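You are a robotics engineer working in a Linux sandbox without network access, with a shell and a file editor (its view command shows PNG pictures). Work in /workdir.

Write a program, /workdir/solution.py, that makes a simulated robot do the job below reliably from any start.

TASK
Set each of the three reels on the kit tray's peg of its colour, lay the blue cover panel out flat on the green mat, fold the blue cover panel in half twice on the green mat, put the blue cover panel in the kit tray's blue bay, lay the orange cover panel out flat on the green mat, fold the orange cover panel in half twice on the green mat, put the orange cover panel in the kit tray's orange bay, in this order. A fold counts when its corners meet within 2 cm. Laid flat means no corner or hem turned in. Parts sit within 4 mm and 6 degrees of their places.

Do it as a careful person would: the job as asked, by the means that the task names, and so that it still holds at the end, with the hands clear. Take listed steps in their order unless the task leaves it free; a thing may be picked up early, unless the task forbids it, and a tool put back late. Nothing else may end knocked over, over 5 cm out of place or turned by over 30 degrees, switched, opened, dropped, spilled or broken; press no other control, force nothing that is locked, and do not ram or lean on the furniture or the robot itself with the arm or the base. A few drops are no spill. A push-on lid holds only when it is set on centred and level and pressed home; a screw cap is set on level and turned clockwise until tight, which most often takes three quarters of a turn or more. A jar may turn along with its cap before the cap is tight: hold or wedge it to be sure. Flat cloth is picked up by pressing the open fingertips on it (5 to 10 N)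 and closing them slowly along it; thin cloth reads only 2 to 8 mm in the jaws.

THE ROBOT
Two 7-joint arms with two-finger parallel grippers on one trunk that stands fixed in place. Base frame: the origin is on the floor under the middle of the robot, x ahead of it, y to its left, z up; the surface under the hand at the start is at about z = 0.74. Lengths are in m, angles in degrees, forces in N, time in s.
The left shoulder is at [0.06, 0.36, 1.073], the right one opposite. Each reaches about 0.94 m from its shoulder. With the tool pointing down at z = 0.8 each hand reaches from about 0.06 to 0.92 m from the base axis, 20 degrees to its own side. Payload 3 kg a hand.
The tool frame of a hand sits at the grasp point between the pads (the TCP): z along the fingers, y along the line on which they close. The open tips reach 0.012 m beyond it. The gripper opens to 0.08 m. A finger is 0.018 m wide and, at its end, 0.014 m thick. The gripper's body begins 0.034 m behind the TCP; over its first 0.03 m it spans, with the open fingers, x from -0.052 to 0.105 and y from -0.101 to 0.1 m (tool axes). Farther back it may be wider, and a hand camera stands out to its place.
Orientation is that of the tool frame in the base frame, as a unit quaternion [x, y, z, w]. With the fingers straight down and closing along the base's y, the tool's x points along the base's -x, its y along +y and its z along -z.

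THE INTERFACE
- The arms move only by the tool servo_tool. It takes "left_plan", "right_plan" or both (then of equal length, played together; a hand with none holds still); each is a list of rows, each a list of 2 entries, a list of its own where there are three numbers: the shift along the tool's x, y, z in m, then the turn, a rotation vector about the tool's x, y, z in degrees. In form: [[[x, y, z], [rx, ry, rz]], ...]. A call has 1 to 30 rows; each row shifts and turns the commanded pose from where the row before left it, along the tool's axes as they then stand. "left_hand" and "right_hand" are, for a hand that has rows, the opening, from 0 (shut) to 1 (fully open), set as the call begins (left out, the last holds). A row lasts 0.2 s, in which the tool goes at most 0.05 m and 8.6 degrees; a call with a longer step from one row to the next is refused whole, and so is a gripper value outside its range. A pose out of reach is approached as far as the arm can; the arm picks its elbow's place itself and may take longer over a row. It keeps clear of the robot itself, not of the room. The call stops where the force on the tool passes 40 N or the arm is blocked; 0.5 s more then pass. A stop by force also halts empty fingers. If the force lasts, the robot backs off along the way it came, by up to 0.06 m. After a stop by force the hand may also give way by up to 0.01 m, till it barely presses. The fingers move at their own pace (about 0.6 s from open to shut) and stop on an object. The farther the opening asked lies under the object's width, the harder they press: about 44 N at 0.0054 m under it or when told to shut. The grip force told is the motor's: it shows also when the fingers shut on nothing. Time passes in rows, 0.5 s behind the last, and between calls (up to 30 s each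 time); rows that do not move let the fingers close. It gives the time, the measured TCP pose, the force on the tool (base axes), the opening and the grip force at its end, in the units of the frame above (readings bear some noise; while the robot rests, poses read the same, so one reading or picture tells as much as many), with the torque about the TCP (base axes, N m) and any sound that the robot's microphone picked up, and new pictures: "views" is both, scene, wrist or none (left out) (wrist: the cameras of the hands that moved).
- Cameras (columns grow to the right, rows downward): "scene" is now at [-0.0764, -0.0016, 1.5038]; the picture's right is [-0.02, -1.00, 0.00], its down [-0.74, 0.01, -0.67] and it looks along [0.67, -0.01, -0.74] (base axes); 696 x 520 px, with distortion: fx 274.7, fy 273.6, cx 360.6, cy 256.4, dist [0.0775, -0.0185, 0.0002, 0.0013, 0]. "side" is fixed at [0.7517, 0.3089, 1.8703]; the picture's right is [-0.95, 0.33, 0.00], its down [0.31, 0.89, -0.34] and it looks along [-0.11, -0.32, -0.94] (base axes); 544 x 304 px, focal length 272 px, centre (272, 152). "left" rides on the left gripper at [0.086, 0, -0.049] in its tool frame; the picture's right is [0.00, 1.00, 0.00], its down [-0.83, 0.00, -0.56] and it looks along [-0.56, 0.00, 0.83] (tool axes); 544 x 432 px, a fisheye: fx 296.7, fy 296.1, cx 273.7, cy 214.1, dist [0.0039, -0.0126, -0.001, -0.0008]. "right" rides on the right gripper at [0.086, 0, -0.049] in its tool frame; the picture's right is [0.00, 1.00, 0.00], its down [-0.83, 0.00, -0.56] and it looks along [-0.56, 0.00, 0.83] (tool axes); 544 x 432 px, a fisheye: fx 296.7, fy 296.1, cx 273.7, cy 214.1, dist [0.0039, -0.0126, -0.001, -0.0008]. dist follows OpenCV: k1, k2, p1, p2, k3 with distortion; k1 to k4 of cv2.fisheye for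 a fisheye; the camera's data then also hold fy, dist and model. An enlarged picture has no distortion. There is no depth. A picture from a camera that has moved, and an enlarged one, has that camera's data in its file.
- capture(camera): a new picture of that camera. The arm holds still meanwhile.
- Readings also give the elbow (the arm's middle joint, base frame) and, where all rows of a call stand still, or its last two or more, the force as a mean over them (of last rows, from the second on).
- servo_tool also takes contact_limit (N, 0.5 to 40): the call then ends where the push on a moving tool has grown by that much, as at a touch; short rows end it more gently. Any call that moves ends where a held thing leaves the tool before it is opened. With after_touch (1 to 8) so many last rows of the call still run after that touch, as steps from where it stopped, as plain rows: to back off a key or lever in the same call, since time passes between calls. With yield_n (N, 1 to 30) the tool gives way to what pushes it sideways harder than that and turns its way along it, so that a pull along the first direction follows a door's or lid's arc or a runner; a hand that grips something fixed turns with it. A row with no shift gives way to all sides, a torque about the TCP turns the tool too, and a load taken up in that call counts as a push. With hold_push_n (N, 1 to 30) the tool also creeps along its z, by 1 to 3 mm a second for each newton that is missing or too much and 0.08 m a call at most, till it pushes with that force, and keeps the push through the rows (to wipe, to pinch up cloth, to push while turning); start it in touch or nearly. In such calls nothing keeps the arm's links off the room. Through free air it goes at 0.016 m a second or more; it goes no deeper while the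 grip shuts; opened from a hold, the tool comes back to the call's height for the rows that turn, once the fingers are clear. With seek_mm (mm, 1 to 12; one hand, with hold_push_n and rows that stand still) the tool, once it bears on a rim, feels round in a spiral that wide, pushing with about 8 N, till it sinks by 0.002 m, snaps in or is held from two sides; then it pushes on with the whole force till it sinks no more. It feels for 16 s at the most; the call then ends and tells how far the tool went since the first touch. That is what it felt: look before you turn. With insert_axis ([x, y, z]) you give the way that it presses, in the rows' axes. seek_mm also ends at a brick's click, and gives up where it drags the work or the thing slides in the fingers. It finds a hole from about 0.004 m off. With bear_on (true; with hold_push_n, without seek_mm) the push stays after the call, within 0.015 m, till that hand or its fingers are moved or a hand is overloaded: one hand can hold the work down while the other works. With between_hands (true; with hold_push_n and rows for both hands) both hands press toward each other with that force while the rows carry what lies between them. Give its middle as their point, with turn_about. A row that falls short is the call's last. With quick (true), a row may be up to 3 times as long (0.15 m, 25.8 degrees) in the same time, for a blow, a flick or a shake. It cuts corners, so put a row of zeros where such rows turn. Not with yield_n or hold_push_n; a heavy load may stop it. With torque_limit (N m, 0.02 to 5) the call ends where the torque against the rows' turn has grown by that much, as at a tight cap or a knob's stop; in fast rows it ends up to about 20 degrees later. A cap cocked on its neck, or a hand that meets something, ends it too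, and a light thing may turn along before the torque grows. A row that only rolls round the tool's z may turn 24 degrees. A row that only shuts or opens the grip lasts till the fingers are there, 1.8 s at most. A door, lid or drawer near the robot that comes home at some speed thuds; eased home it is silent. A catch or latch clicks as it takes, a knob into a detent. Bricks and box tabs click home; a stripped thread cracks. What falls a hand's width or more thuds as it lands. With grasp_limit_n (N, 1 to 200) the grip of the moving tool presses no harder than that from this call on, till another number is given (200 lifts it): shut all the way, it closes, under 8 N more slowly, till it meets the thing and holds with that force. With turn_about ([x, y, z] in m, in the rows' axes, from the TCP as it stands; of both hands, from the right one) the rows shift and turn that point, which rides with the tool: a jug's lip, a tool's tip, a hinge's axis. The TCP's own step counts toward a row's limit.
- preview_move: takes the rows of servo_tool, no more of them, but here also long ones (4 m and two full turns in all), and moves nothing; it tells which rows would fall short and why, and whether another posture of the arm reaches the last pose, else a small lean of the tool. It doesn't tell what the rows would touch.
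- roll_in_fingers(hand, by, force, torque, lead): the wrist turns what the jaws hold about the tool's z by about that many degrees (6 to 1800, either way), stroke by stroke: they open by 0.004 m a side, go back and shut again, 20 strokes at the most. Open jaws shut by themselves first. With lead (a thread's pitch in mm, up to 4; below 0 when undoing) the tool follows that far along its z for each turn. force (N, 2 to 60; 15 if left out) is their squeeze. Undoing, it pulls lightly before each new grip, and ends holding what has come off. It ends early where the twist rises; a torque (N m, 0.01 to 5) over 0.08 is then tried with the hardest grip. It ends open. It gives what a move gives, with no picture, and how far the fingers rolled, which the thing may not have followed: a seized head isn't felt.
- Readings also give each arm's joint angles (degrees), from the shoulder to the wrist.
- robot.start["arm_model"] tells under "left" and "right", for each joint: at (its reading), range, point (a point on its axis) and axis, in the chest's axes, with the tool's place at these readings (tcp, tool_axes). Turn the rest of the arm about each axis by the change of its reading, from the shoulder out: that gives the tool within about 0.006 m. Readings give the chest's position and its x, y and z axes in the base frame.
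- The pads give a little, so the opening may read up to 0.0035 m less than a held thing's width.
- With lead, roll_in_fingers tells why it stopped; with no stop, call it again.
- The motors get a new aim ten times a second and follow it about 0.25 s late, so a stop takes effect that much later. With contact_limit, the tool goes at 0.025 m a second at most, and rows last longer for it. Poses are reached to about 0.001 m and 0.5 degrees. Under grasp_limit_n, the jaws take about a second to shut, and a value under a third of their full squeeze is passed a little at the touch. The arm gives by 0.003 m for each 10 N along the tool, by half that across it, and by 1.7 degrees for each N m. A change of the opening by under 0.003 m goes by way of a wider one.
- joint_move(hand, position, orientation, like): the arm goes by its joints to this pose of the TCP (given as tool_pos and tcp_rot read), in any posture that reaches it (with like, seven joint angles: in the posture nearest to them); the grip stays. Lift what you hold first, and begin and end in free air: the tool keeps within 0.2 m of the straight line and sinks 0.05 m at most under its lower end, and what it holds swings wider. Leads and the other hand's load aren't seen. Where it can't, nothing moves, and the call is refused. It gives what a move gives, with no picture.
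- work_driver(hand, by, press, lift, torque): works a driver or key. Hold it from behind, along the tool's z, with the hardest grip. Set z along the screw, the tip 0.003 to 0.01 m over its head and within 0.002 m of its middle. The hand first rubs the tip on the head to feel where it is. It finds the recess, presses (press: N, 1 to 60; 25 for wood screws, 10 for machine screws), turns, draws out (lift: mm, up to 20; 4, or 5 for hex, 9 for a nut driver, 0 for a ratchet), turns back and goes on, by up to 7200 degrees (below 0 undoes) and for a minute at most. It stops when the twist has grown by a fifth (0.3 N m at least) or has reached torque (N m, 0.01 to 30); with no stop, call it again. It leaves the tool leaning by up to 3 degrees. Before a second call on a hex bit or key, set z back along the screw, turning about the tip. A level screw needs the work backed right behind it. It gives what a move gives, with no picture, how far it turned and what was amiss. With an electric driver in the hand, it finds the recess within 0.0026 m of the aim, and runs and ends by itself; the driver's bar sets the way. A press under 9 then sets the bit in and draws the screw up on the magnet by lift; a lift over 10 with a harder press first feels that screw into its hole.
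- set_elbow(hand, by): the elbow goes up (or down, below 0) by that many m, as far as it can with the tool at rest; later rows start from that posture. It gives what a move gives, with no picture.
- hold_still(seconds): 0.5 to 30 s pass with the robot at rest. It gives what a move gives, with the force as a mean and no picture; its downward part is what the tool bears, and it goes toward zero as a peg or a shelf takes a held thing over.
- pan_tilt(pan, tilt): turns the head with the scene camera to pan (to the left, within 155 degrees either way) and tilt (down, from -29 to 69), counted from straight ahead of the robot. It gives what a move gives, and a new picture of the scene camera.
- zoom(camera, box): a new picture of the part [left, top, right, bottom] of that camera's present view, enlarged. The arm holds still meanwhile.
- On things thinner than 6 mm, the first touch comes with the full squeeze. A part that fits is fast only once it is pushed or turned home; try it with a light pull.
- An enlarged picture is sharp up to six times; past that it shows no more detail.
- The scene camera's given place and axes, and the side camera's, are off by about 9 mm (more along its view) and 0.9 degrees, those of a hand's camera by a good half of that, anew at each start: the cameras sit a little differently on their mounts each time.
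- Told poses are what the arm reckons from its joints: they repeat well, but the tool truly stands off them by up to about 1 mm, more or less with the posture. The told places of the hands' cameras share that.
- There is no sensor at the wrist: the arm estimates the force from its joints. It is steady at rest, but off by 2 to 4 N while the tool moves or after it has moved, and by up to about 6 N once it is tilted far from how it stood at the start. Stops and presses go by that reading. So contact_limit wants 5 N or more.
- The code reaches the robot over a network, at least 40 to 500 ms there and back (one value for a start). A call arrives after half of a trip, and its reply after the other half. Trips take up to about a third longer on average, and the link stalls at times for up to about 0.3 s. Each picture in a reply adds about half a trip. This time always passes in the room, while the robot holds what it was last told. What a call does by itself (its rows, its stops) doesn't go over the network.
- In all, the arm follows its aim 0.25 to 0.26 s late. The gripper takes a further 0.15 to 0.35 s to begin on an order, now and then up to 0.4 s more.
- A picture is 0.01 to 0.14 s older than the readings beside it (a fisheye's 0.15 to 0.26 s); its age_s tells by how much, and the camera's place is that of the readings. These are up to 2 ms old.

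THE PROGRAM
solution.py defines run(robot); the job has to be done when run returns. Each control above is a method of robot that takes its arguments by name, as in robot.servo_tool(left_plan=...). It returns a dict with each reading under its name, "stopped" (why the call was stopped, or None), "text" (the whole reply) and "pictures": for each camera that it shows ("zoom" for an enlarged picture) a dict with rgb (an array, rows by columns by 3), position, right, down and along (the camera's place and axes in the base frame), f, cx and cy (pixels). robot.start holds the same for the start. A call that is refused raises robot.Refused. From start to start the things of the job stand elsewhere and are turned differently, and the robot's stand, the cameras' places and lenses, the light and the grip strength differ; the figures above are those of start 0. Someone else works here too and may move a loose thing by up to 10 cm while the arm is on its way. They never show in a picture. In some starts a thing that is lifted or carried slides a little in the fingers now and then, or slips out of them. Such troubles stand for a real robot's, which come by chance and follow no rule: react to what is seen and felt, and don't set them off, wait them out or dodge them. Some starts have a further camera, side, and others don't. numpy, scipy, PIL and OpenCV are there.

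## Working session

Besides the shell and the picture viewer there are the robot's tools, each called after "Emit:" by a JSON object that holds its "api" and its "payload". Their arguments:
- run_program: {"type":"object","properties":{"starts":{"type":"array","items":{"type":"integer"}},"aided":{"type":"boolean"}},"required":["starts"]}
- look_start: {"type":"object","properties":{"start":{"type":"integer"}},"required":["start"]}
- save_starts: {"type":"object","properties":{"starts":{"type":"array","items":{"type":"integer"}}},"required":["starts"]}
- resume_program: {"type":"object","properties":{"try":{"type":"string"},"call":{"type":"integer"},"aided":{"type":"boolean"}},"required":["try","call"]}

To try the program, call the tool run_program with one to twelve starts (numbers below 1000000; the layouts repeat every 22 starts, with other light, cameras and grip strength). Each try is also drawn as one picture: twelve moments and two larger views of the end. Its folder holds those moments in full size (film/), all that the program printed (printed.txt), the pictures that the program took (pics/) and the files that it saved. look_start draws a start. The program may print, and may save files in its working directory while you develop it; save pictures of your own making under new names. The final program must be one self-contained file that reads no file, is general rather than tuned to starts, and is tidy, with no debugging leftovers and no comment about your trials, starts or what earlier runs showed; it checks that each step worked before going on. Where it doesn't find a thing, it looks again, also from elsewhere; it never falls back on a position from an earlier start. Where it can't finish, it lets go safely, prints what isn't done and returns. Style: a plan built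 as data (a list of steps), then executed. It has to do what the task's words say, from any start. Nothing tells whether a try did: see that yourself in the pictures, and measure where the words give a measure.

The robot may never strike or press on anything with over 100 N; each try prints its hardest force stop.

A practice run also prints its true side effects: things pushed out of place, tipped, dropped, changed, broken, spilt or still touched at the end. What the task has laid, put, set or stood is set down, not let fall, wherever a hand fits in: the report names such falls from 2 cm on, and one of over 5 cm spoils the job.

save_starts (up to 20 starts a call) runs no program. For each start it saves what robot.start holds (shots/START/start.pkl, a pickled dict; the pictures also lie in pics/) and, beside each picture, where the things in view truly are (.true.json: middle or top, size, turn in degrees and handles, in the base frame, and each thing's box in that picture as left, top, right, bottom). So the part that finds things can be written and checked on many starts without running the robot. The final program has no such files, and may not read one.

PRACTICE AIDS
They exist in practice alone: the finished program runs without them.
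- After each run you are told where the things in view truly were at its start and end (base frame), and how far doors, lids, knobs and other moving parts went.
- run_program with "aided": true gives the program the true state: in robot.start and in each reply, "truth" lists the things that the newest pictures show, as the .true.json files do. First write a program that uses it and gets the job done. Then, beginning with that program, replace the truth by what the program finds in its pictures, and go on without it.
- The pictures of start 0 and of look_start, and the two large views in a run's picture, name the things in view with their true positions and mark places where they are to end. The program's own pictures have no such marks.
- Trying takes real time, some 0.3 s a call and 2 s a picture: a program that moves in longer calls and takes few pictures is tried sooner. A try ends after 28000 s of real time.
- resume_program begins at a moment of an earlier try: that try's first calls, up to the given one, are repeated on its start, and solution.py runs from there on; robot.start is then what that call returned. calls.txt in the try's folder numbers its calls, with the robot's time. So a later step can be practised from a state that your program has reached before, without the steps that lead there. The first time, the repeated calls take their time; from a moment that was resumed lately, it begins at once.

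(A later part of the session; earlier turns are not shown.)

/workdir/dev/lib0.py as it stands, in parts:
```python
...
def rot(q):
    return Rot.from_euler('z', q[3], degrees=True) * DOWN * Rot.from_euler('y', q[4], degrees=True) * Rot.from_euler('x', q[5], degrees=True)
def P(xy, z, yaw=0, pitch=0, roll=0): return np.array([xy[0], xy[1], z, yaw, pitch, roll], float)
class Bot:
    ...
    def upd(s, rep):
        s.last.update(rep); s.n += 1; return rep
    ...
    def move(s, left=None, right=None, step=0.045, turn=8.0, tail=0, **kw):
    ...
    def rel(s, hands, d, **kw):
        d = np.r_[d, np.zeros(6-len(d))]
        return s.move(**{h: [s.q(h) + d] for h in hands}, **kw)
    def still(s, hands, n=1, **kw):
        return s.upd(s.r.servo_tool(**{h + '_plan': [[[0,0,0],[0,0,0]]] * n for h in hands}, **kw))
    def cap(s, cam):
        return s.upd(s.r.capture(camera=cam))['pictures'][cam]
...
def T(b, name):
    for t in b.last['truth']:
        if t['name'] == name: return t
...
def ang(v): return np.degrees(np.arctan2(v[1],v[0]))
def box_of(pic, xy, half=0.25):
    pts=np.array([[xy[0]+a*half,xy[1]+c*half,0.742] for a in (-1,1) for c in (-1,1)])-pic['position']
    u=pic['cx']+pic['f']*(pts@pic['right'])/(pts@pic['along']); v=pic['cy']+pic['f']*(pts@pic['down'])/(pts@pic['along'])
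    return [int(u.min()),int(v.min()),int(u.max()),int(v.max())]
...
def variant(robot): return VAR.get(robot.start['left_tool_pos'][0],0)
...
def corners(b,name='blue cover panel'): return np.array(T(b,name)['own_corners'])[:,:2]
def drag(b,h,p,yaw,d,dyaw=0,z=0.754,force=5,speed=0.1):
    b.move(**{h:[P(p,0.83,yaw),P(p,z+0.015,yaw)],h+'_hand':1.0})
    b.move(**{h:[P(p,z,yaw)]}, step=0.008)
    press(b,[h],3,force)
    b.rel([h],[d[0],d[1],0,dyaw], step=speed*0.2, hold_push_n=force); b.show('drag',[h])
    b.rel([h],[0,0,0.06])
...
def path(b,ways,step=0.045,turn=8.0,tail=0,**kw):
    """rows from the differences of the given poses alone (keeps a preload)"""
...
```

Emit:
{"api": "run_program", "payload": {"starts": [18,40], "aided": true}}

```text
start 18: the program ran to its end; ended at 174 s after 134 calls; force stops 17, the hardest at 40 N; side effects: none; picture: runs/028_start18/film.png
truly, at the start (base frame, m): kit tray middle [0.573, -0.461, 0.775], turned 93.0 degrees; orange thread reel middle [0.721, -0.237, 0.765], turned -95.0 degrees; blue thread reel middle [0.789, -0.08, 0.765], turned 156.0 degrees; elastic reel middle [0.707, -0.064, 0.757], turned -94.0 degrees; blue cover panel middle [0.401, 0.231, 0.738], its own corners [[0.272, 0.398, 0.693], [0.281, 0.058, 0.713], [0.547, 0.068, 0.742], [0.524, 0.409, 0.741]], 98% lying open; green mat top [0.49, -0.085, 0.742], turned -90.0 degrees; kit tray's blue bay top [0.688, -0.454, 0.744], turned 93.0 degrees; orange cover panel middle [0.664, 0.266, 0.741], its own corners [[0.789, 0.074, 0.74], [0.827, 0.413, 0.74], [0.548, 0.452, 0.741], [0.51, 0.113, 0.743]], 100% lying open; kit tray's orange bay top [0.458, -0.467, 0.744], turned 93.0 degrees
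truly, at the end (base frame, m): kit tray middle [0.573, -0.461, 0.775], turned 93.0 degrees; orange thread reel middle [0.721, -0.237, 0.765], turned -95.0 degrees; blue thread reel middle [0.789, -0.08, 0.765], turned 156.0 degrees; elastic reel middle [0.707, -0.064, 0.757], turned -94.0 degrees; blue cover panel middle [0.401, 0.231, 0.738], its own corners [[0.272, 0.398, 0.693], [0.281, 0.058, 0.713], [0.547, 0.068, 0.742], [0.524, 0.409, 0.741]], 98% lying open; green mat top [0.49, -0.085, 0.742], turned -90.0 degrees; kit tray's blue bay top [0.688, -0.454, 0.744], turned 93.0 degrees; orange cover panel middle [0.664, 0.266, 0.741], its own corners [[0.789, 0.074, 0.74], [0.827, 0.413, 0.74], [0.548, 0.452, 0.741], [0.51, 0.113, 0.743]], 100% lying open; kit tray's orange bay top [0.458, -0.467, 0.744], turned 93.0 degrees
0 0 0.003 {'grasp_limit_n': 5} 55:6 41:0! 0:-0 dt 5.0 g 31.7
0 0 0.003 {'grasp_limit_n': 7.5} 55:5 42:2! 0:-0 dt 5.6 g 13.6
0 0 0.003 {'grasp_limit_n': 15} 55:6 46:1! 0:1 dt 6.2 g 28.0
0 0 0.003 {'grasp_limit_n': 40} 56:-1! 0:-0 0:0 dt 2.2 g 31.1
0 0 0.003 {} 55:7 51:6 47:5 43:7 39:8 35:8 31:0! 27:1 dt 8.2 g 0.1
0 0 0.0016 {} 55:-1! 46:-0 37:-0 28:-0 19:-0 dt 4.5 g 0.1
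0 0 0.003 {'hold_push_n': 6} 55:6 19:1! 0:0 dt 2.4 g 31.0
0 0 0.003 {'hold_push_n': 6, 'grasp_limit_n': 7.5} 55:6 48:0! 0:2 dt 5.4 g 0.0
-8 0 0.003 {'grasp_limit_n': 5} 55:5 44:4! 0:-0 dt 5.1 g 0.9
-8 0 0.003 {'grasp_limit_n': 7.5} 55:5 0:8 0:8 dt 5.0 g 32.1
-8 0 0.003 {'grasp_limit_n': 15} 55:6 0:8 0:8 dt 5.3 g 3.9
-8 0 0.003 {'grasp_limit_n': 40} 55:6 32:0! 0:0 dt 2.6 g 32.3
-8 0 0.003 {} 55:0! 51:0 47:-0 43:-0 39:-0 35:-0 31:-0 27:-0 dt 8.9 g 0.0
-8 0 0.0016 {} 55:2 46:4 37:3 28:2 19:0! dt 3.9 g 0.1
-8 0 0.003 {'hold_push_n': 6} 55:6 16:1! 0:1 dt 2.1 g 32.1
-8 0 0.003 {'hold_push_n': 6, 'grasp_limit_n': 7.5} 54:6 0:7 0:7 dt 5.5 g 18.4
-15 0 0.003 {} 55:6 50:1! dt 1.2 g 0.1
-15 0 0.003 {} 55:4 40:6 25:4 10:-1! dt 3.0 g 0.1
-15 0 0.003 {} 54:4 2:0! dt 1.7 g 0.2
-15 0 0.003 {} 55:5 40:-0! 25:-1 10:-1 dt 3.5 g 0.1

start 40: the program ran to its end; ended at 173 s after 134 calls; force stops 10, the hardest at 40 N; side effects: none; picture: runs/028_start40/film.png
truly, at the start (base frame, m): kit tray middle [0.573, -0.461, 0.775], turned 93.0 degrees; orange thread reel middle [0.721, -0.237, 0.765], turned -95.0 degrees; blue thread reel middle [0.789, -0.08, 0.765], turned 156.0 degrees; elastic reel middle [0.707, -0.064, 0.757], turned -94.0 degrees; blue cover panel middle [0.401, 0.231, 0.738], its own corners [[0.272, 0.398, 0.693], [0.281, 0.058, 0.713], [0.547, 0.068, 0.742], [0.524, 0.409, 0.741]], 98% lying open; green mat top [0.49, -0.085, 0.742], turned -90.0 degrees; kit tray's blue bay top [0.688, -0.454, 0.744], turned 93.0 degrees; orange cover panel middle [0.664, 0.266, 0.741], its own corners [[0.789, 0.074, 0.74], [0.827, 0.413, 0.74], [0.548, 0.452, 0.741], [0.51, 0.113, 0.743]], 100% lying open; kit tray's orange bay top [0.458,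 -0.467, 0.744], turned 93.0 degrees
truly, at the end (base frame, m): kit tray middle [0.573, -0.461, 0.775], turned 93.0 degrees; orange thread reel middle [0.721, -0.237, 0.765], turned -95.0 degrees; blue thread reel middle [0.789, -0.08, 0.765], turned 156.0 degrees; elastic reel middle [0.707, -0.064, 0.757], turned -94.0 degrees; blue cover panel middle [0.401, 0.231, 0.738], its own corners [[0.272, 0.398, 0.693], [0.281, 0.058, 0.713], [0.547, 0.068, 0.742], [0.524, 0.409, 0.741]], 98% lying open; green mat top [0.49, -0.085, 0.742], turned -90.0 degrees; kit tray's blue bay top [0.688, -0.454, 0.744], turned 93.0 degrees; orange cover panel middle [0.664, 0.266, 0.741], its own corners [[0.789, 0.074, 0.74], [0.827, 0.413, 0.74], [0.548, 0.452, 0.741], [0.51, 0.113, 0.743]], 100% lying open; kit tray's orange bay top [0.458, -0.467, 0.744], turned 93.0 degrees
0 0 0.003 {'grasp_limit_n': 5} 55:6 40:2! 0:-1 dt 6.7 g 9.0
0 0 0.003 {'grasp_limit_n': 7.5} 55:5 52:1! 0:1 dt 5.1 g 20.9
0 0 0.003 {'grasp_limit_n': 15} 55:7 34:3! 0:1 dt 4.7 g 4.0
0 0 0.003 {'grasp_limit_n': 40} 55:6 0:6! 0:6 dt 2.0 g 0.0
0 0 0.003 {} 55:4 51:3 47:5 43:1! 39:1 35:1 31:1 27:1 dt 9.0 g 0.1
0 0 0.0016 {} 55:4 46:5 37:6 34:4! 19:2 dt 4.5 g 0.0
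0 0 0.003 {'hold_push_n': 6} 55:5 7:2! 0:4 dt 2.3 g 19.3
0 0 0.003 {'hold_push_n': 6, 'grasp_limit_n': 7.5} 56:6 53:3! 0:6 dt 5.1 g 9.0
-8 0 0.003 {'grasp_limit_n': 5} 55:5 0:2 0:2 dt 5.1 g 7.9
-8 0 0.003 {'grasp_limit_n': 7.5} 55:6 0:5! 0:1 dt 5.4 g 0.1
-8 0 0.003 {'grasp_limit_n': 15} 55:5 0:8 0:8 dt 3.9 g 13.8
-8 0 0.003 {'grasp_limit_n': 40} 55:8 0:7 0:7 dt 2.2 g 21.0
-8 0 0.003 {} 55:6 51:6 47:6 43:8 38:7 36:7 32:7 27:8 dt 9.0 g 0.1
-8 0 0.0016 {} 55:2 46:2 37:2 28:1 19:1 dt 4.4 g 0.0
-8 0 0.003 {'hold_push_n': 6} 55:3! 0:1 0:6 dt 2.4 g 18.5
-8 0 0.003 {'hold_push_n': 6, 'grasp_limit_n': 7.5} 56:5 0:6 0:6 dt 5.2 g 21.3
-15 0 0.003 {} 55:7 0:6 dt 1.4 g 20.2
-15 0 0.003 {} 55:5 40:6 25:6 10:7 dt 3.4 g 0.9
-15 0 0.003 {} 55:5 0:4 dt 1.4 g 19.7
-15 0 0.003 {} 55:7 40:8 26:8 10:8 dt 3.5 g 1.6
```

```bash
cd /workdir; cat > dev/e7.py <<'EOF'
def sink(b,h,z,rate=0.0007):
    q=b.q(h); d=q[2]-z; n=max(1,int(np.ceil(d/rate)))
    return path(b,{h:[q-[0,0,d*i/n,0,0,0] for i in range(n+1)]})
def trial(b,h,p,yaw,pitch,pre,stages,g):
    H=[h]; z=0.7553+0.009*np.sin(np.radians(abs(pitch)))-0.012*(1-np.cos(np.radians(pitch)))
    b.move(**{h:[P(p,0.785,yaw,pitch),P(p,z+0.008,yaw,pitch),P(p,z+0.002,yaw,pitch)],h+'_hand':55/80},grasp_limit_n=200)
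    log=[]; t0=b.last['time_s']
    def seat():
        for i in range(4):
            if not sink(b,h,z-pre)['stopped']: return
            log.append('T!')
    seat(); log.append(f"F{b.last[h+'_ft_force'][2]:.0f},M{rot(b.q(h)).inv().apply(b.last[h+'_moment'])[0]:.2f}")
    for x in stages:
        for i in range(5):
            r=b.still(H,1,**{h+'_hand':x/80},grasp_limit_n=g)
            if not r['stopped']: break
            log.append(f"{r[h+'_gripper_width']*1000:.0f}!")
            if r[h+'_gripper_width']<0.006: break
            seat()
    dt=b.last['time_s']-t0
    b.still(H,2,**{h+'_hand':0},grasp_limit_n=200); w=b.last[h+'_gripper_width']
    sink(b,h,z-0.001); b.still(H,1,**{h+'_hand':0.7}); b.rel(H,[0,0,0.025])
    return f"{h[0]}[{' '.join(log)} w{w*1000:.1f} {dt:.0f}s]"
def run(robot):
    V=variant(robot)
    b = Bot(robot); mat=np.array(T(b,'green mat')['top'][:2]); BOX=box_of(robot.start['pictures']['scene'],mat,0.2)
    O=np.array(T(b,'orange cover panel')['centre'][:2]); C=corners(b)
    b.show=lambda *a:None
    b.move(right=[P([0.45,-0.2],0.95,90)])
    drag(b,'left',O+[0.04,0.10],-45,[0.09,0.06])
    a=ang(C[2]-C[1])
    drag(b,'left',(C[2]+C[3])/2-[0.03,0],a,[0.085,0],-a,speed=0.06)
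    b.move(left=[P([0.5,0.35],0.95,-90)])
    b.cap('left'); C=corners(b); a=ang(C[2]-C[1]); p=(C[1]+C[2])/2+[0,0.02]
    drag(b,'right',p,90+a,mat+[0,-0.15]-p,-a,z=0.7555,force=7,speed=0.06)
    S9=[46,37,28,19,10,0]
    cfg=[(-8,0.002,[0],7.5),(-8,0.002,[0],20),(-8,0.002,S9,200),(0,0.002,[0],7.5),(-8,0.001,[0],7.5),(-15,0.002,[0],7.5)][V]; print(cfg)
    b.move(right=[P([0.38,-0.2],0.80,0)])
    print(*[trial(b,'right',[x,y],0,*cfg) for x in (0.375,0.46) for y in (-0.20,-0.125,-0.05,0.025)],flush=True)
    b.move(right=[P([0.45,-0.3],0.95,0)]); b.move(left=[P([0.59,0.0],0.85,-180)])
    print(*[trial(b,'left',[x,y],-180,*cfg) for x in (0.605,0.54) for y in (-0.11,0.0)],flush=True)
EOF
cat dev/lib0.py dev/e7.py > solution.py
```

```text
(no output)
```

Emit:
{"api": "run_program", "payload": {"starts": [18,40,62,84,106,128], "aided": true}}

```text
start 18: the program ran to its end; ended at 227 s after 124 calls; force stops 24, the hardest at 40 N; side effects: none; picture: runs/029_start18/film.png
truly, at the start (base frame, m): kit tray middle [0.573, -0.461, 0.775], turned 93.0 degrees; orange thread reel middle [0.721, -0.237, 0.765], turned -95.0 degrees; blue thread reel middle [0.789, -0.08, 0.765], turned 156.0 degrees; elastic reel middle [0.707, -0.064, 0.757], turned -94.0 degrees; blue cover panel middle [0.401, 0.231, 0.738], its own corners [[0.272, 0.398, 0.693], [0.281, 0.058, 0.713], [0.547, 0.068, 0.742], [0.524, 0.409, 0.741]], 98% lying open; green mat top [0.49, -0.085, 0.742], turned -90.0 degrees; kit tray's blue bay top [0.688, -0.454, 0.744], turned 93.0 degrees; orange cover panel middle [0.664, 0.266, 0.741], its own corners [[0.789, 0.074, 0.74], [0.827, 0.413, 0.74], [0.548, 0.452, 0.741], [0.51, 0.113, 0.743]], 100% lying open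; kit tray's orange bay top [0.458, -0.467, 0.744], turned 93.0 degrees
truly, at the end (base frame, m): kit tray middle [0.573, -0.461, 0.775], turned 93.0 degrees; orange thread reel middle [0.721, -0.237, 0.765], turned -95.0 degrees; blue thread reel middle [0.789, -0.08, 0.765], turned 156.0 degrees; elastic reel middle [0.707, -0.064, 0.757], turned -94.0 degrees; blue cover panel middle [0.48, -0.071, 0.745], its own corners [[0.333, 0.087, 0.743], [0.361, -0.235, 0.742], [0.624, -0.202, 0.742], [0.606, 0.07, 0.744]], 88% lying open; green mat top [0.49, -0.085, 0.742], turned -90.0 degrees; kit tray's blue bay top [0.688, -0.454, 0.744], turned 93.0 degrees; orange cover panel middle [0.753, 0.325, 0.74], its own corners [[0.878, 0.133, 0.74], [0.916, 0.473, 0.74], [0.636, 0.511, 0.741], [0.601, 0.171, 0.742]], 100% lying open; kit tray's orange bay top [0.458, -0.467, 0.744], turned 93.0 degrees
truly, parts that move: top grey cabinet drawer slides from 0 (shut) to 315 (open) mm: 0 at the start, 0 to 0 on the way, 0 at the end; second grey cabinet drawer slides from 0 (shut) to 315 (open) mm: 0 at the start, 0 to 0 on the way, 0 at the end
(-8, 0.002, [0], 7.5)
r[T! T! T! T! F1,M0.09 w0.0 13s] r[T! T! T! T! F8,M0.31 w0.0 11s] r[F33,M0.41 53! T! T! w0.0 9s] r[F5,M0.10 46! w1.9 6s] r[T! T! T! T! F1,M0.10 w1.9 12s] r[T! T! T! T! F1,M0.09 w0.0 13s] r[T! F50,M0.32 w0.0 10s] r[F5,M-0.02 w7.8 6s]
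l[F5,M0.31 w0.0 7s] l[F4,M0.14 w1.6 8s] l[F4,M0.04 w2.2 7s] l[F6,M-0.08 w1.9 6s]

start 40: the program ran to its end; ended at 215 s after 130 calls; force stops 28, the hardest at 40 N; side effects: none; picture: runs/029_start40/film.png
truly, at the start (base frame, m): kit tray middle [0.573, -0.461, 0.775], turned 93.0 degrees; orange thread reel middle [0.721, -0.237, 0.765], turned -95.0 degrees; blue thread reel middle [0.789, -0.08, 0.765], turned 156.0 degrees; elastic reel middle [0.707, -0.064, 0.757], turned -94.0 degrees; blue cover panel middle [0.401, 0.231, 0.738], its own corners [[0.272, 0.398, 0.693], [0.281, 0.058, 0.713], [0.547, 0.068, 0.742], [0.524, 0.409, 0.741]], 98% lying open; green mat top [0.49, -0.085, 0.742], turned -90.0 degrees; kit tray's blue bay top [0.688, -0.454, 0.744], turned 93.0 degrees; orange cover panel middle [0.664, 0.266, 0.741], its own corners [[0.789, 0.074, 0.74], [0.827, 0.413, 0.74], [0.548, 0.452, 0.741], [0.51, 0.113, 0.743]], 100% lying open; kit tray's orange bay top [0.458, -0.467, 0.744], turned 93.0 degrees
truly, at the end (base frame, m): kit tray middle [0.573, -0.461, 0.775], turned 93.0 degrees; orange thread reel middle [0.721, -0.237, 0.765], turned -95.0 degrees; blue thread reel middle [0.789, -0.08, 0.765], turned 156.0 degrees; elastic reel middle [0.707, -0.064, 0.757], turned -94.0 degrees; blue cover panel middle [0.469, -0.044, 0.747], its own corners [[0.315, 0.049, 0.741], [0.34, -0.174, 0.742], [0.602, -0.175, 0.745], [0.572, 0.078, 0.747]], 69% lying open; green mat top [0.49, -0.085, 0.742], turned -90.0 degrees; kit tray's blue bay top [0.688, -0.454, 0.744], turned 93.0 degrees; orange cover panel middle [0.754, 0.325, 0.74], its own corners [[0.877, 0.132, 0.74], [0.917, 0.472,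 0.74], [0.637, 0.511, 0.741], [0.601, 0.172, 0.742]], 100% lying open; kit tray's orange bay top [0.458, -0.467, 0.744], turned 93.0 degrees
truly, parts that move: top grey cabinet drawer slides from 0 (shut) to 315 (open) mm: 0 at the start, 0 to 0 on the way, 0 at the end; second grey cabinet drawer slides from 0 (shut) to 315 (open) mm: 0 at the start, 0 to 0 on the way, 0 at the end
(-8, 0.002, [0], 20)
r[T! T! T! T! F2,M0.12 w0.0 14s] r[T! F3,M0.13 w1.8 7s] r[F2,M0.22 48! T! T! w1.8 9s] r[F42,M0.40 48! w1.8 6s] r[T! T! T! F-0,M0.14 48! T! T! T! T! w0.0 15s] r[T! T! F3,M0.09 48! w1.8 8s] r[T! F21,M-0.04 41! w1.8 8s] r[F5,M0.25 w0.0 5s]
l[F3,M0.17 w0.0 6s] l[F3,M0.05 w0.0 5s] l[F6,M0.13 w1.9 6s] l[F5,M0.01 w2.2 6s]

start 62: the program ran to its end; ended at 340 s after 210 calls; force stops 40, the hardest at 40 N; side effects: none; picture: runs/029_start62/film.png
truly, at the start (base frame, m): kit tray middle [0.573, -0.461, 0.775], turned 93.0 degrees; orange thread reel middle [0.721, -0.237, 0.765], turned -95.0 degrees; blue thread reel middle [0.789, -0.08, 0.765], turned 156.0 degrees; elastic reel middle [0.707, -0.064, 0.757], turned -94.0 degrees; blue cover panel middle [0.401, 0.231, 0.738], its own corners [[0.272, 0.398, 0.693], [0.281, 0.058, 0.713], [0.547, 0.068, 0.742], [0.524, 0.409, 0.741]], 98% lying open; green mat top [0.49, -0.085, 0.742], turned -90.0 degrees; kit tray's blue bay top [0.688, -0.454, 0.744], turned 93.0 degrees; orange cover panel middle [0.664, 0.266, 0.741], its own corners [[0.789, 0.074, 0.74], [0.827, 0.413, 0.74], [0.548, 0.452, 0.741], [0.51, 0.113, 0.743]], 100% lying open; kit tray's orange bay top [0.458, -0.467, 0.744], turned 93.0 degrees
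truly, at the end (base frame, m): kit tray middle [0.573, -0.461, 0.775], turned 93.0 degrees; orange thread reel middle [0.721, -0.237, 0.765], turned -95.0 degrees; blue thread reel middle [0.789, -0.08, 0.765], turned 156.0 degrees; elastic reel middle [0.707, -0.064, 0.757], turned -94.0 degrees; blue cover panel middle [0.479, -0.065, 0.747], its own corners [[0.33, 0.063, 0.742], [0.344, -0.21, 0.742], [0.625, -0.197, 0.742], [0.575, 0.083, 0.744]], 80% lying open; green mat top [0.49, -0.085, 0.742], turned -90.0 degrees; kit tray's blue bay top [0.688, -0.454, 0.744], turned 93.0 degrees; orange cover panel middle [0.753, 0.327, 0.74], its own corners [[0.876, 0.133, 0.74], [0.916, 0.473, 0.74], [0.637, 0.513, 0.741], [0.598, 0.174, 0.74]], 100% lying open; kit tray's orange bay top [0.458, -0.467, 0.744], turned 93.0 degrees
truly, parts that move: top grey cabinet drawer slides from 0 (shut) to 315 (open) mm: 0 at the start, 0 to 0 on the way, 0 at the end; second grey cabinet drawer slides from 0 (shut) to 315 (open) mm: 0 at the start, 0 to 0 on the way, 0 at the end
(-8, 0.002, [46, 37, 28, 19, 10, 0], 200)
r[T! F0,M-0.31 46! T! T! T! T! 10! T! T! T! 10! T! w0.0 34s] r[T! T! T! T! F1,M-0.33 w0.0 20s] r[F-1,M0.03 46! w0.0 16s] r[F8,M0.17 19! 19! 10! 0! w0.0 16s] r[F6,M-0.18 49! 46! T! 46! 37! T! 37! 37! T! T! T! T! w0.0 31s] r[T! T! T! T! F1,M-0.15 w0.0 20s] r[F5,M-0.24 w2.3 15s] r[F1,M-0.21 w2.3 15s]
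l[F6,M0.03 w0.0 10s] l[F6,M-0.20 w1.9 13s] l[F6,M-0.09 w2.3 15s] l[F17,M-0.04 w3.4 15s]

start 84: the program ran to its end; ended at 251 s after 119 calls; force stops 20, the hardest at 40 N; side effects: none; picture: runs/029_start84/film.png
truly, at the start (base frame, m): kit tray middle [0.573, -0.461, 0.775], turned 93.0 degrees; orange thread reel middle [0.721, -0.237, 0.765], turned -95.0 degrees; blue thread reel middle [0.789, -0.08, 0.765], turned 156.0 degrees; elastic reel middle [0.707, -0.064, 0.757], turned -94.0 degrees; blue cover panel middle [0.401, 0.231, 0.738], its own corners [[0.272, 0.398, 0.693], [0.281, 0.058, 0.713], [0.547, 0.068, 0.742], [0.524, 0.409, 0.741]], 98% lying open; green mat top [0.49, -0.085, 0.742], turned -90.0 degrees; kit tray's blue bay top [0.688, -0.454, 0.744], turned 93.0 degrees; orange cover panel middle [0.664, 0.266, 0.741], its own corners [[0.789, 0.074, 0.74], [0.827, 0.413, 0.74], [0.548, 0.452, 0.741], [0.51, 0.113, 0.743]], 100% lying open; kit tray's orange bay top [0.458, -0.467, 0.744], turned 93.0 degrees
truly, at the end (base frame, m): kit tray middle [0.573, -0.461, 0.775], turned 93.0 degrees; orange thread reel middle [0.721, -0.237, 0.765], turned -95.0 degrees; blue thread reel middle [0.789, -0.08, 0.765], turned 156.0 degrees; elastic reel middle [0.707, -0.064, 0.757], turned -94.0 degrees; blue cover panel middle [0.486, -0.064, 0.745], its own corners [[0.337, 0.077, 0.743], [0.356, -0.226, 0.742], [0.631, -0.2, 0.742], [0.61, 0.09, 0.744]], 88% lying open; green mat top [0.49, -0.085, 0.742], turned -90.0 degrees; kit tray's blue bay top [0.688, -0.454, 0.744], turned 93.0 degrees; orange cover panel middle [0.753, 0.325, 0.74], its own corners [[0.877, 0.132, 0.74], [0.916, 0.472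, 0.74], [0.636, 0.51, 0.741], [0.601, 0.171, 0.742]], 100% lying open; kit tray's orange bay top [0.458, -0.467, 0.744], turned 93.0 degrees
truly, parts that move: top grey cabinet drawer slides from 0 (shut) to 315 (open) mm: 0 at the start, 0 to 0 on the way, 0 at the end; second grey cabinet drawer slides from 0 (shut) to 315 (open) mm: 0 at the start, 0 to 0 on the way, 0 at the end
(0, 0.002, [0], 7.5)
r[T! T! T! T! F2,M0.22 w0.0 11s] r[T! T! T! T! F2,M-0.08 w0.0 11s] r[T! T! T! T! F2,M-0.04 w0.0 13s] r[F9,M0.26 w10.5 7s] r[T! T! T! T! F2,M0.07 w0.0 12s] r[F29,M0.00 38! w1.8 7s] r[F11,M0.02 w2.4 7s] r[F8,M0.26 w10.5 7s]
l[F5,M-0.06 w1.8 7s] l[F6,M0.04 w2.1 7s] l[F5,M0.15 w2.1 7s] l[F5,M0.18 w1.8 7s]

start 106: the program ran to its end; ended at 235 s after 110 calls; force stops 9, the hardest at 40 N; side effects: none; picture: runs/029_start106/film.png
truly, at the start (base frame, m): kit tray middle [0.573, -0.461, 0.775], turned 93.0 degrees; orange thread reel middle [0.721, -0.237, 0.765], turned -95.0 degrees; blue thread reel middle [0.789, -0.08, 0.765], turned 156.0 degrees; elastic reel middle [0.707, -0.064, 0.757], turned -94.0 degrees; blue cover panel middle [0.401, 0.231, 0.738], its own corners [[0.272, 0.398, 0.693], [0.281, 0.058, 0.713], [0.547, 0.068, 0.742], [0.524, 0.409, 0.741]], 98% lying open; green mat top [0.49, -0.085, 0.742], turned -90.0 degrees; kit tray's blue bay top [0.688, -0.454, 0.744], turned 93.0 degrees; orange cover panel middle [0.664, 0.266, 0.741], its own corners [[0.789, 0.074, 0.74], [0.827, 0.413, 0.74], [0.548, 0.452, 0.741], [0.51, 0.113, 0.743]], 100% lying open; kit tray's orange bay top [0.458, -0.467, 0.744], turned 93.0 degrees
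truly, at the end (base frame, m): kit tray middle [0.573, -0.461, 0.775], turned 93.0 degrees; orange thread reel middle [0.721, -0.237, 0.765], turned -95.0 degrees; blue thread reel middle [0.789, -0.08, 0.765], turned 156.0 degrees; elastic reel middle [0.707, -0.064, 0.757], turned -94.0 degrees; blue cover panel middle [0.473, -0.075, 0.747], its own corners [[0.311, 0.039, 0.741], [0.345, -0.215, 0.742], [0.62, -0.204, 0.742], [0.573, 0.082, 0.743]], 80% lying open; green mat top [0.49, -0.085, 0.742], turned -90.0 degrees; kit tray's blue bay top [0.688, -0.454, 0.744], turned 93.0 degrees; orange cover panel middle [0.753, 0.327, 0.74], its own corners [[0.877, 0.133, 0.74], [0.916, 0.473, 0.74], [0.637, 0.513, 0.741], [0.599, 0.174, 0.74]], 100% lying open; kit tray's orange bay top [0.458, -0.467, 0.744], turned 93.0 degrees
truly, parts that move: top grey cabinet drawer slides from 0 (shut) to 315 (open) mm: 0 at the start, 0 to 0 on the way, 0 at the end; second grey cabinet drawer slides from 0 (shut) to 315 (open) mm: 0 at the start, 0 to 0 on the way, 0 at the end
(-8, 0.001, [0], 7.5)
r[F0,M-0.14 w0.0 7s] r[F-0,M0.14 w0.0 9s] r[F5,M0.07 w1.7 8s] r[F17,M0.20 17! w3.5 9s] r[T! F-1,M0.04 w0.0 6s] r[F2,M0.08 w0.0 8s] r[F15,M-0.19 40! w8.5 6s] r[F1,M-0.01 w2.6 7s]
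l[F2,M0.03 w1.7 8s] l[F1,M-0.13 w0.0 6s] l[F2,M-0.01 w2.9 8s] l[F2,M0.07 w0.0 6s]

start 128: the program ran to its end; ended at 224 s after 126 calls; force stops 27, the hardest at 40 N; side effects: none; picture: runs/029_start128/film.png
truly, at the start (base frame, m): kit tray middle [0.573, -0.461, 0.775], turned 93.0 degrees; orange thread reel middle [0.721, -0.237, 0.765], turned -95.0 degrees; blue thread reel middle [0.789, -0.08, 0.765], turned 156.0 degrees; elastic reel middle [0.707, -0.064, 0.757], turned -94.0 degrees; blue cover panel middle [0.401, 0.231, 0.738], its own corners [[0.272, 0.398, 0.693], [0.281, 0.058, 0.713], [0.547, 0.068, 0.742], [0.524, 0.409, 0.741]], 98% lying open; green mat top [0.49, -0.085, 0.742], turned -90.0 degrees; kit tray's blue bay top [0.688, -0.454, 0.744], turned 93.0 degrees; orange cover panel middle [0.664, 0.266, 0.741], its own corners [[0.789, 0.074, 0.74], [0.827, 0.413, 0.74], [0.548, 0.452, 0.741], [0.51, 0.113, 0.743]], 100% lying open; kit tray's orange bay top [0.458, -0.467, 0.744], turned 93.0 degrees
truly, at the end (base frame, m): kit tray middle [0.573, -0.461, 0.775], turned 93.0 degrees; orange thread reel middle [0.721, -0.237, 0.765], turned -95.0 degrees; blue thread reel middle [0.789, -0.08, 0.765], turned 156.0 degrees; elastic reel middle [0.707, -0.064, 0.757], turned -94.0 degrees; blue cover panel middle [0.474, -0.084, 0.747], its own corners [[0.336, 0.075, 0.742], [0.343, -0.216, 0.742], [0.62, -0.213, 0.742], [0.592, 0.048, 0.745]], 81% lying open; green mat top [0.49, -0.085, 0.742], turned -90.0 degrees; kit tray's blue bay top [0.688, -0.454, 0.744], turned 93.0 degrees; orange cover panel middle [0.751, 0.328, 0.74], its own corners [[0.87, 0.132, 0.74], [0.918, 0.47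, 0.74], [0.639, 0.516, 0.741], [0.596, 0.178, 0.746]], 100% lying open; kit tray's orange bay top [0.458, -0.467, 0.744], turned 93.0 degrees
truly, parts that move: top grey cabinet drawer slides from 0 (shut) to 315 (open) mm: 0 at the start, 0 to 0 on the way, 0 at the end; second grey cabinet drawer slides from 0 (shut) to 315 (open) mm: 0 at the start, 0 to 0 on the way, 0 at the end
(-15, 0.002, [0], 7.5)
STOP stopped in row 1 (right hand): the force on the tool passed its limit at 40 N (the readings are from after the stop); the commanded pose is now the measured one
r[T! T! T! T! F2,M-0.03 w0.0 11s] r[F0,M-0.08 52! T! T! w0.0 9s] r[T! T! F2,M0.02 w0.0 10s] r[F3,M0.16 33! w1.8 6s] r[T! T! T! T! F4,M0.05 w1.8 12s] r[F2,M0.33 48! 17! T! T! T! T! w2.1 13s] r[F4,M0.19 w2.1 7s] r[F6,M0.29 w6.0 7s]
l[F4,M0.26 w1.6 7s] l[F4,M0.10 w0.0 7s] l[F6,M0.18 w2.1 8s] l[F5,M-0.02 w8.1 7s]
```

```bash
cd /workdir
cat > dev/e7.py <<'EOF'
def sink(b,h,z,rate=0.0007):
    q=b.q(h); d=q[2]-z; n=max(1,int(np.ceil(d/rate)))
    return path(b,{h:[q-[0,0,d*i/n,0,0,0] for i in range(n+1)]})
def trial(b,h,p,yaw,pitch=0,roll=0,mode='pos',w=55,elbow=0,z0=0.7533):
    H=[h]; z=z0+0.009*np.sin(np.radians(abs(pitch)))-0.012*(1-np.cos(np.radians(pitch)))+w/2000*np.sin(np.radians(abs(roll)))
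    b.move(**{h:[P(p,0.775,yaw,pitch,roll)],h+'_hand':w/80})
    if elbow: b.upd(b.r.set_elbow(hand=h,by=elbow))
    b.move(**{h:[P(p,z+0.008,yaw,pitch,roll),P(p,z+0.0015,yaw,pitch,roll)]})
    log=[]; fmt=lambda: f"{b.last[h+'_ft_force'][2]:.0f}"+('!' if b.last['stopped'] else '')
    if mode=='pos':
        sink(b,h,z-0.002); log.append(fmt())
        for i in range(2): b.still(H,3); log.append(fmt())
    else:
        for i in range(3): b.still(H,4,hold_push_n=7); log.append(fmt())
    r=np.hypot(p[0]-0.06,abs(p[1]-(0.36 if h=='left' else -0.36)))
    print(f"r{r:.2f} y{yaw} p{pitch} r{roll} {mode} w{w} e{elbow}/{b.last[h+'_elbow'][2]:.2f}:",' '.join(log),f"z{b.q(h)[2]*1000-750:.1f}",flush=True)
    b.rel(H,[0,0,0.015])
def run(robot):
    V=variant(robot); b = Bot(robot); h='left'
    b.move(left=[P([0.4,0.3],0.85,0)])
    if V==0:
        for yaw in (0,-90,-180):
            for p in ([0.36,0.30],[0.44,0.25],[0.60,0.3]):
                for mode in ('pos','push'): trial(b,h,p,yaw,mode=mode)
    if V==1:
        p=[0.38,0.25]
        for k in (dict(),dict(w=20),dict(w=80),dict(roll=0.5),dict(roll=-0.5),dict(roll=1),dict(pitch=-8),dict(pitch=15),dict(pitch=25),dict(elbow=-0.1),dict(elbow=-0.1),dict(elbow=-0.1),dict(elbow=0.3),dict()):
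            trial(b,h,p,0,**k)
EOF
cat dev/lib0.py dev/e7.py > solution.py
```

```text
(no output)
```

Emit:
{"api": "run_program", "payload": {"starts": [18,40], "aided": true}}

```text
start 18: the program ran to its end; ended at 132 s after 109 calls; force stops 2, the hardest at 40 N; side effects: none; picture: runs/030_start18/film.png
truly, at the start (base frame, m): kit tray middle [0.573, -0.461, 0.775], turned 93.0 degrees; orange thread reel middle [0.721, -0.237, 0.765], turned -95.0 degrees; blue thread reel middle [0.789, -0.08, 0.765], turned 156.0 degrees; elastic reel middle [0.707, -0.064, 0.757], turned -94.0 degrees; blue cover panel middle [0.401, 0.231, 0.738], its own corners [[0.272, 0.398, 0.693], [0.281, 0.058, 0.713], [0.547, 0.068, 0.742], [0.524, 0.409, 0.741]], 98% lying open; green mat top [0.49, -0.085, 0.742], turned -90.0 degrees; kit tray's blue bay top [0.688, -0.454, 0.744], turned 93.0 degrees; orange cover panel middle [0.664, 0.266, 0.741], its own corners [[0.789, 0.074, 0.74], [0.827, 0.413, 0.74], [0.548, 0.452, 0.741], [0.51, 0.113, 0.743]], 100% lying open; kit tray's orange bay top [0.458, -0.467, 0.744], turned 93.0 degrees
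truly, at the end (base frame, m): kit tray middle [0.573, -0.461, 0.775], turned 93.0 degrees; orange thread reel middle [0.721, -0.237, 0.765], turned -95.0 degrees; blue thread reel middle [0.789, -0.08, 0.765], turned 156.0 degrees; elastic reel middle [0.707, -0.064, 0.757], turned -94.0 degrees; blue cover panel middle [0.4, 0.231, 0.738], its own corners [[0.275, 0.397, 0.689], [0.282, 0.057, 0.712], [0.546, 0.069, 0.742], [0.521, 0.41, 0.741]], 96% lying open; green mat top [0.49, -0.085, 0.742], turned -90.0 degrees; kit tray's blue bay top [0.688, -0.454, 0.744], turned 93.0 degrees; orange cover panel middle [0.664, 0.266, 0.741], its own corners [[0.789, 0.074, 0.74], [0.827, 0.413, 0.74], [0.548, 0.451, 0.741], [0.51, 0.113, 0.743]], 100% lying open; kit tray's orange bay top [0.458, -0.467, 0.744], turned 93.0 degrees
r0.31 y0 p0 r0 pos w55 e0/1.35: 0! 1 1 z3.8
r0.31 y0 p0 r0 push w55 e0/1.35: 3 11 14 z3.6
r0.40 y0 p0 r0 pos w55 e0/1.34: 3 6 7 z3.5
r0.40 y0 p0 r0 push w55 e0/1.34: 16 3 6 z3.3
r0.54 y0 p0 r0 pos w55 e0/1.29: 7 6 7 z3.5
r0.54 y0 p0 r0 push w55 e0/1.29: 8 9 6 z3.4
r0.31 y-90 p0 r0 pos w55 e0/1.35: 5 6 23 z3.4
r0.31 y-90 p0 r0 push w55 e0/1.35: 5! 2 10 z3.3
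r0.40 y-90 p0 r0 pos w55 e0/1.33: 18 4 22 z3.4
r0.40 y-90 p0 r0 push w55 e0/1.33: 7 3 4 z3.5
r0.54 y-90 p0 r0 pos w55 e0/1.28: 7 6 7 z3.3
r0.54 y-90 p0 r0 push w55 e0/1.28: 7 7 7 z3.3
r0.31 y-180 p0 r0 pos w55 e0/1.34: 7 8 7 z3.5
r0.31 y-180 p0 r0 push w55 e0/1.34: 3 3 4 z3.6
r0.40 y-180 p0 r0 pos w55 e0/1.32: 18 19 14 z3.3
r0.40 y-180 p0 r0 push w55 e0/1.32: 6 4 6 z3.4
r0.54 y-180 p0 r0 pos w55 e0/1.27: 4 4 4 z3.2
r0.54 y-180 p0 r0 push w55 e0/1.27: 6 7 8 z3.0

start 40: the program ran to its end; ended at 108 s after 89 calls; force stops 5, the hardest at 40 N; side effects: none; picture: runs/030_start40/film.png
truly, at the start (base frame, m): kit tray middle [0.573, -0.461, 0.775], turned 93.0 degrees; orange thread reel middle [0.721, -0.237, 0.765], turned -95.0 degrees; blue thread reel middle [0.789, -0.08, 0.765], turned 156.0 degrees; elastic reel middle [0.707, -0.064, 0.757], turned -94.0 degrees; blue cover panel middle [0.401, 0.231, 0.738], its own corners [[0.272, 0.398, 0.693], [0.281, 0.058, 0.713], [0.547, 0.068, 0.742], [0.524, 0.409, 0.741]], 98% lying open; green mat top [0.49, -0.085, 0.742], turned -90.0 degrees; kit tray's blue bay top [0.688, -0.454, 0.744], turned 93.0 degrees; orange cover panel middle [0.664, 0.266, 0.741], its own corners [[0.789, 0.074, 0.74], [0.827, 0.413, 0.74], [0.548, 0.452, 0.741], [0.51, 0.113, 0.743]], 100% lying open; kit tray's orange bay top [0.458, -0.467, 0.744], turned 93.0 degrees
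truly, at the end (base frame, m): kit tray middle [0.573, -0.461, 0.775], turned 93.0 degrees; orange thread reel middle [0.721, -0.237, 0.765], turned -95.0 degrees; blue thread reel middle [0.789, -0.08, 0.765], turned 156.0 degrees; elastic reel middle [0.707, -0.064, 0.757], turned -94.0 degrees; blue cover panel middle [0.398, 0.233, 0.737], its own corners [[0.278, 0.4, 0.687], [0.283, 0.06, 0.708], [0.544, 0.071, 0.742], [0.52, 0.411, 0.741]], 95% lying open; green mat top [0.49, -0.085, 0.742], turned -90.0 degrees; kit tray's blue bay top [0.688, -0.454, 0.744], turned 93.0 degrees; orange cover panel middle [0.664, 0.266, 0.741], its own corners [[0.789, 0.074, 0.74], [0.827, 0.413, 0.74], [0.548, 0.452, 0.741], [0.51, 0.113, 0.743]], 100% lying open; kit tray's orange bay top [0.458, -0.467, 0.744], turned 93.0 degrees
r0.34 y0 p0 r0 pos w55 e0/1.35: 21 3! 1 z3.5
r0.34 y0 p0 r0 pos w20 e0/1.35: 2! 1 1 z3.6
r0.34 y0 p0 r0 pos w80 e0/1.35: 7 20 7 z3.4
r0.34 y0 p0 r0.5 pos w55 e0/1.35: 2 41 1! z3.7
r0.34 y0 p0 r-0.5 pos w55 e0/1.35: 8 16 9 z3.4
r0.34 y0 p0 r1 pos w55 e0/1.35: 2 3 35 z3.6
r0.34 y0 p-8 r0 pos w55 e0/1.34: 0 11 3! z4.5
r0.34 y0 p15 r0 pos w55 e0/1.35: 1! 2 2 z5.3
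r0.34 y0 p25 r0 pos w55 e0/1.34: 10 14 8 z5.9
r0.34 y0 p0 r0 pos w55 e-0.1/1.25: 6 8 7 z3.2
r0.34 y0 p0 r0 pos w55 e-0.1/1.17: 6 7 6 z3.3
r0.34 y0 p0 r0 pos w55 e-0.1/1.10: 6 6 6 z3.3
r0.34 y0 p0 r0 pos w55 e0.3/1.34: 6 5 17 z3.5
r0.34 y0 p0 r0 pos w55 e0/1.34: 16 3 15 z3.3
```

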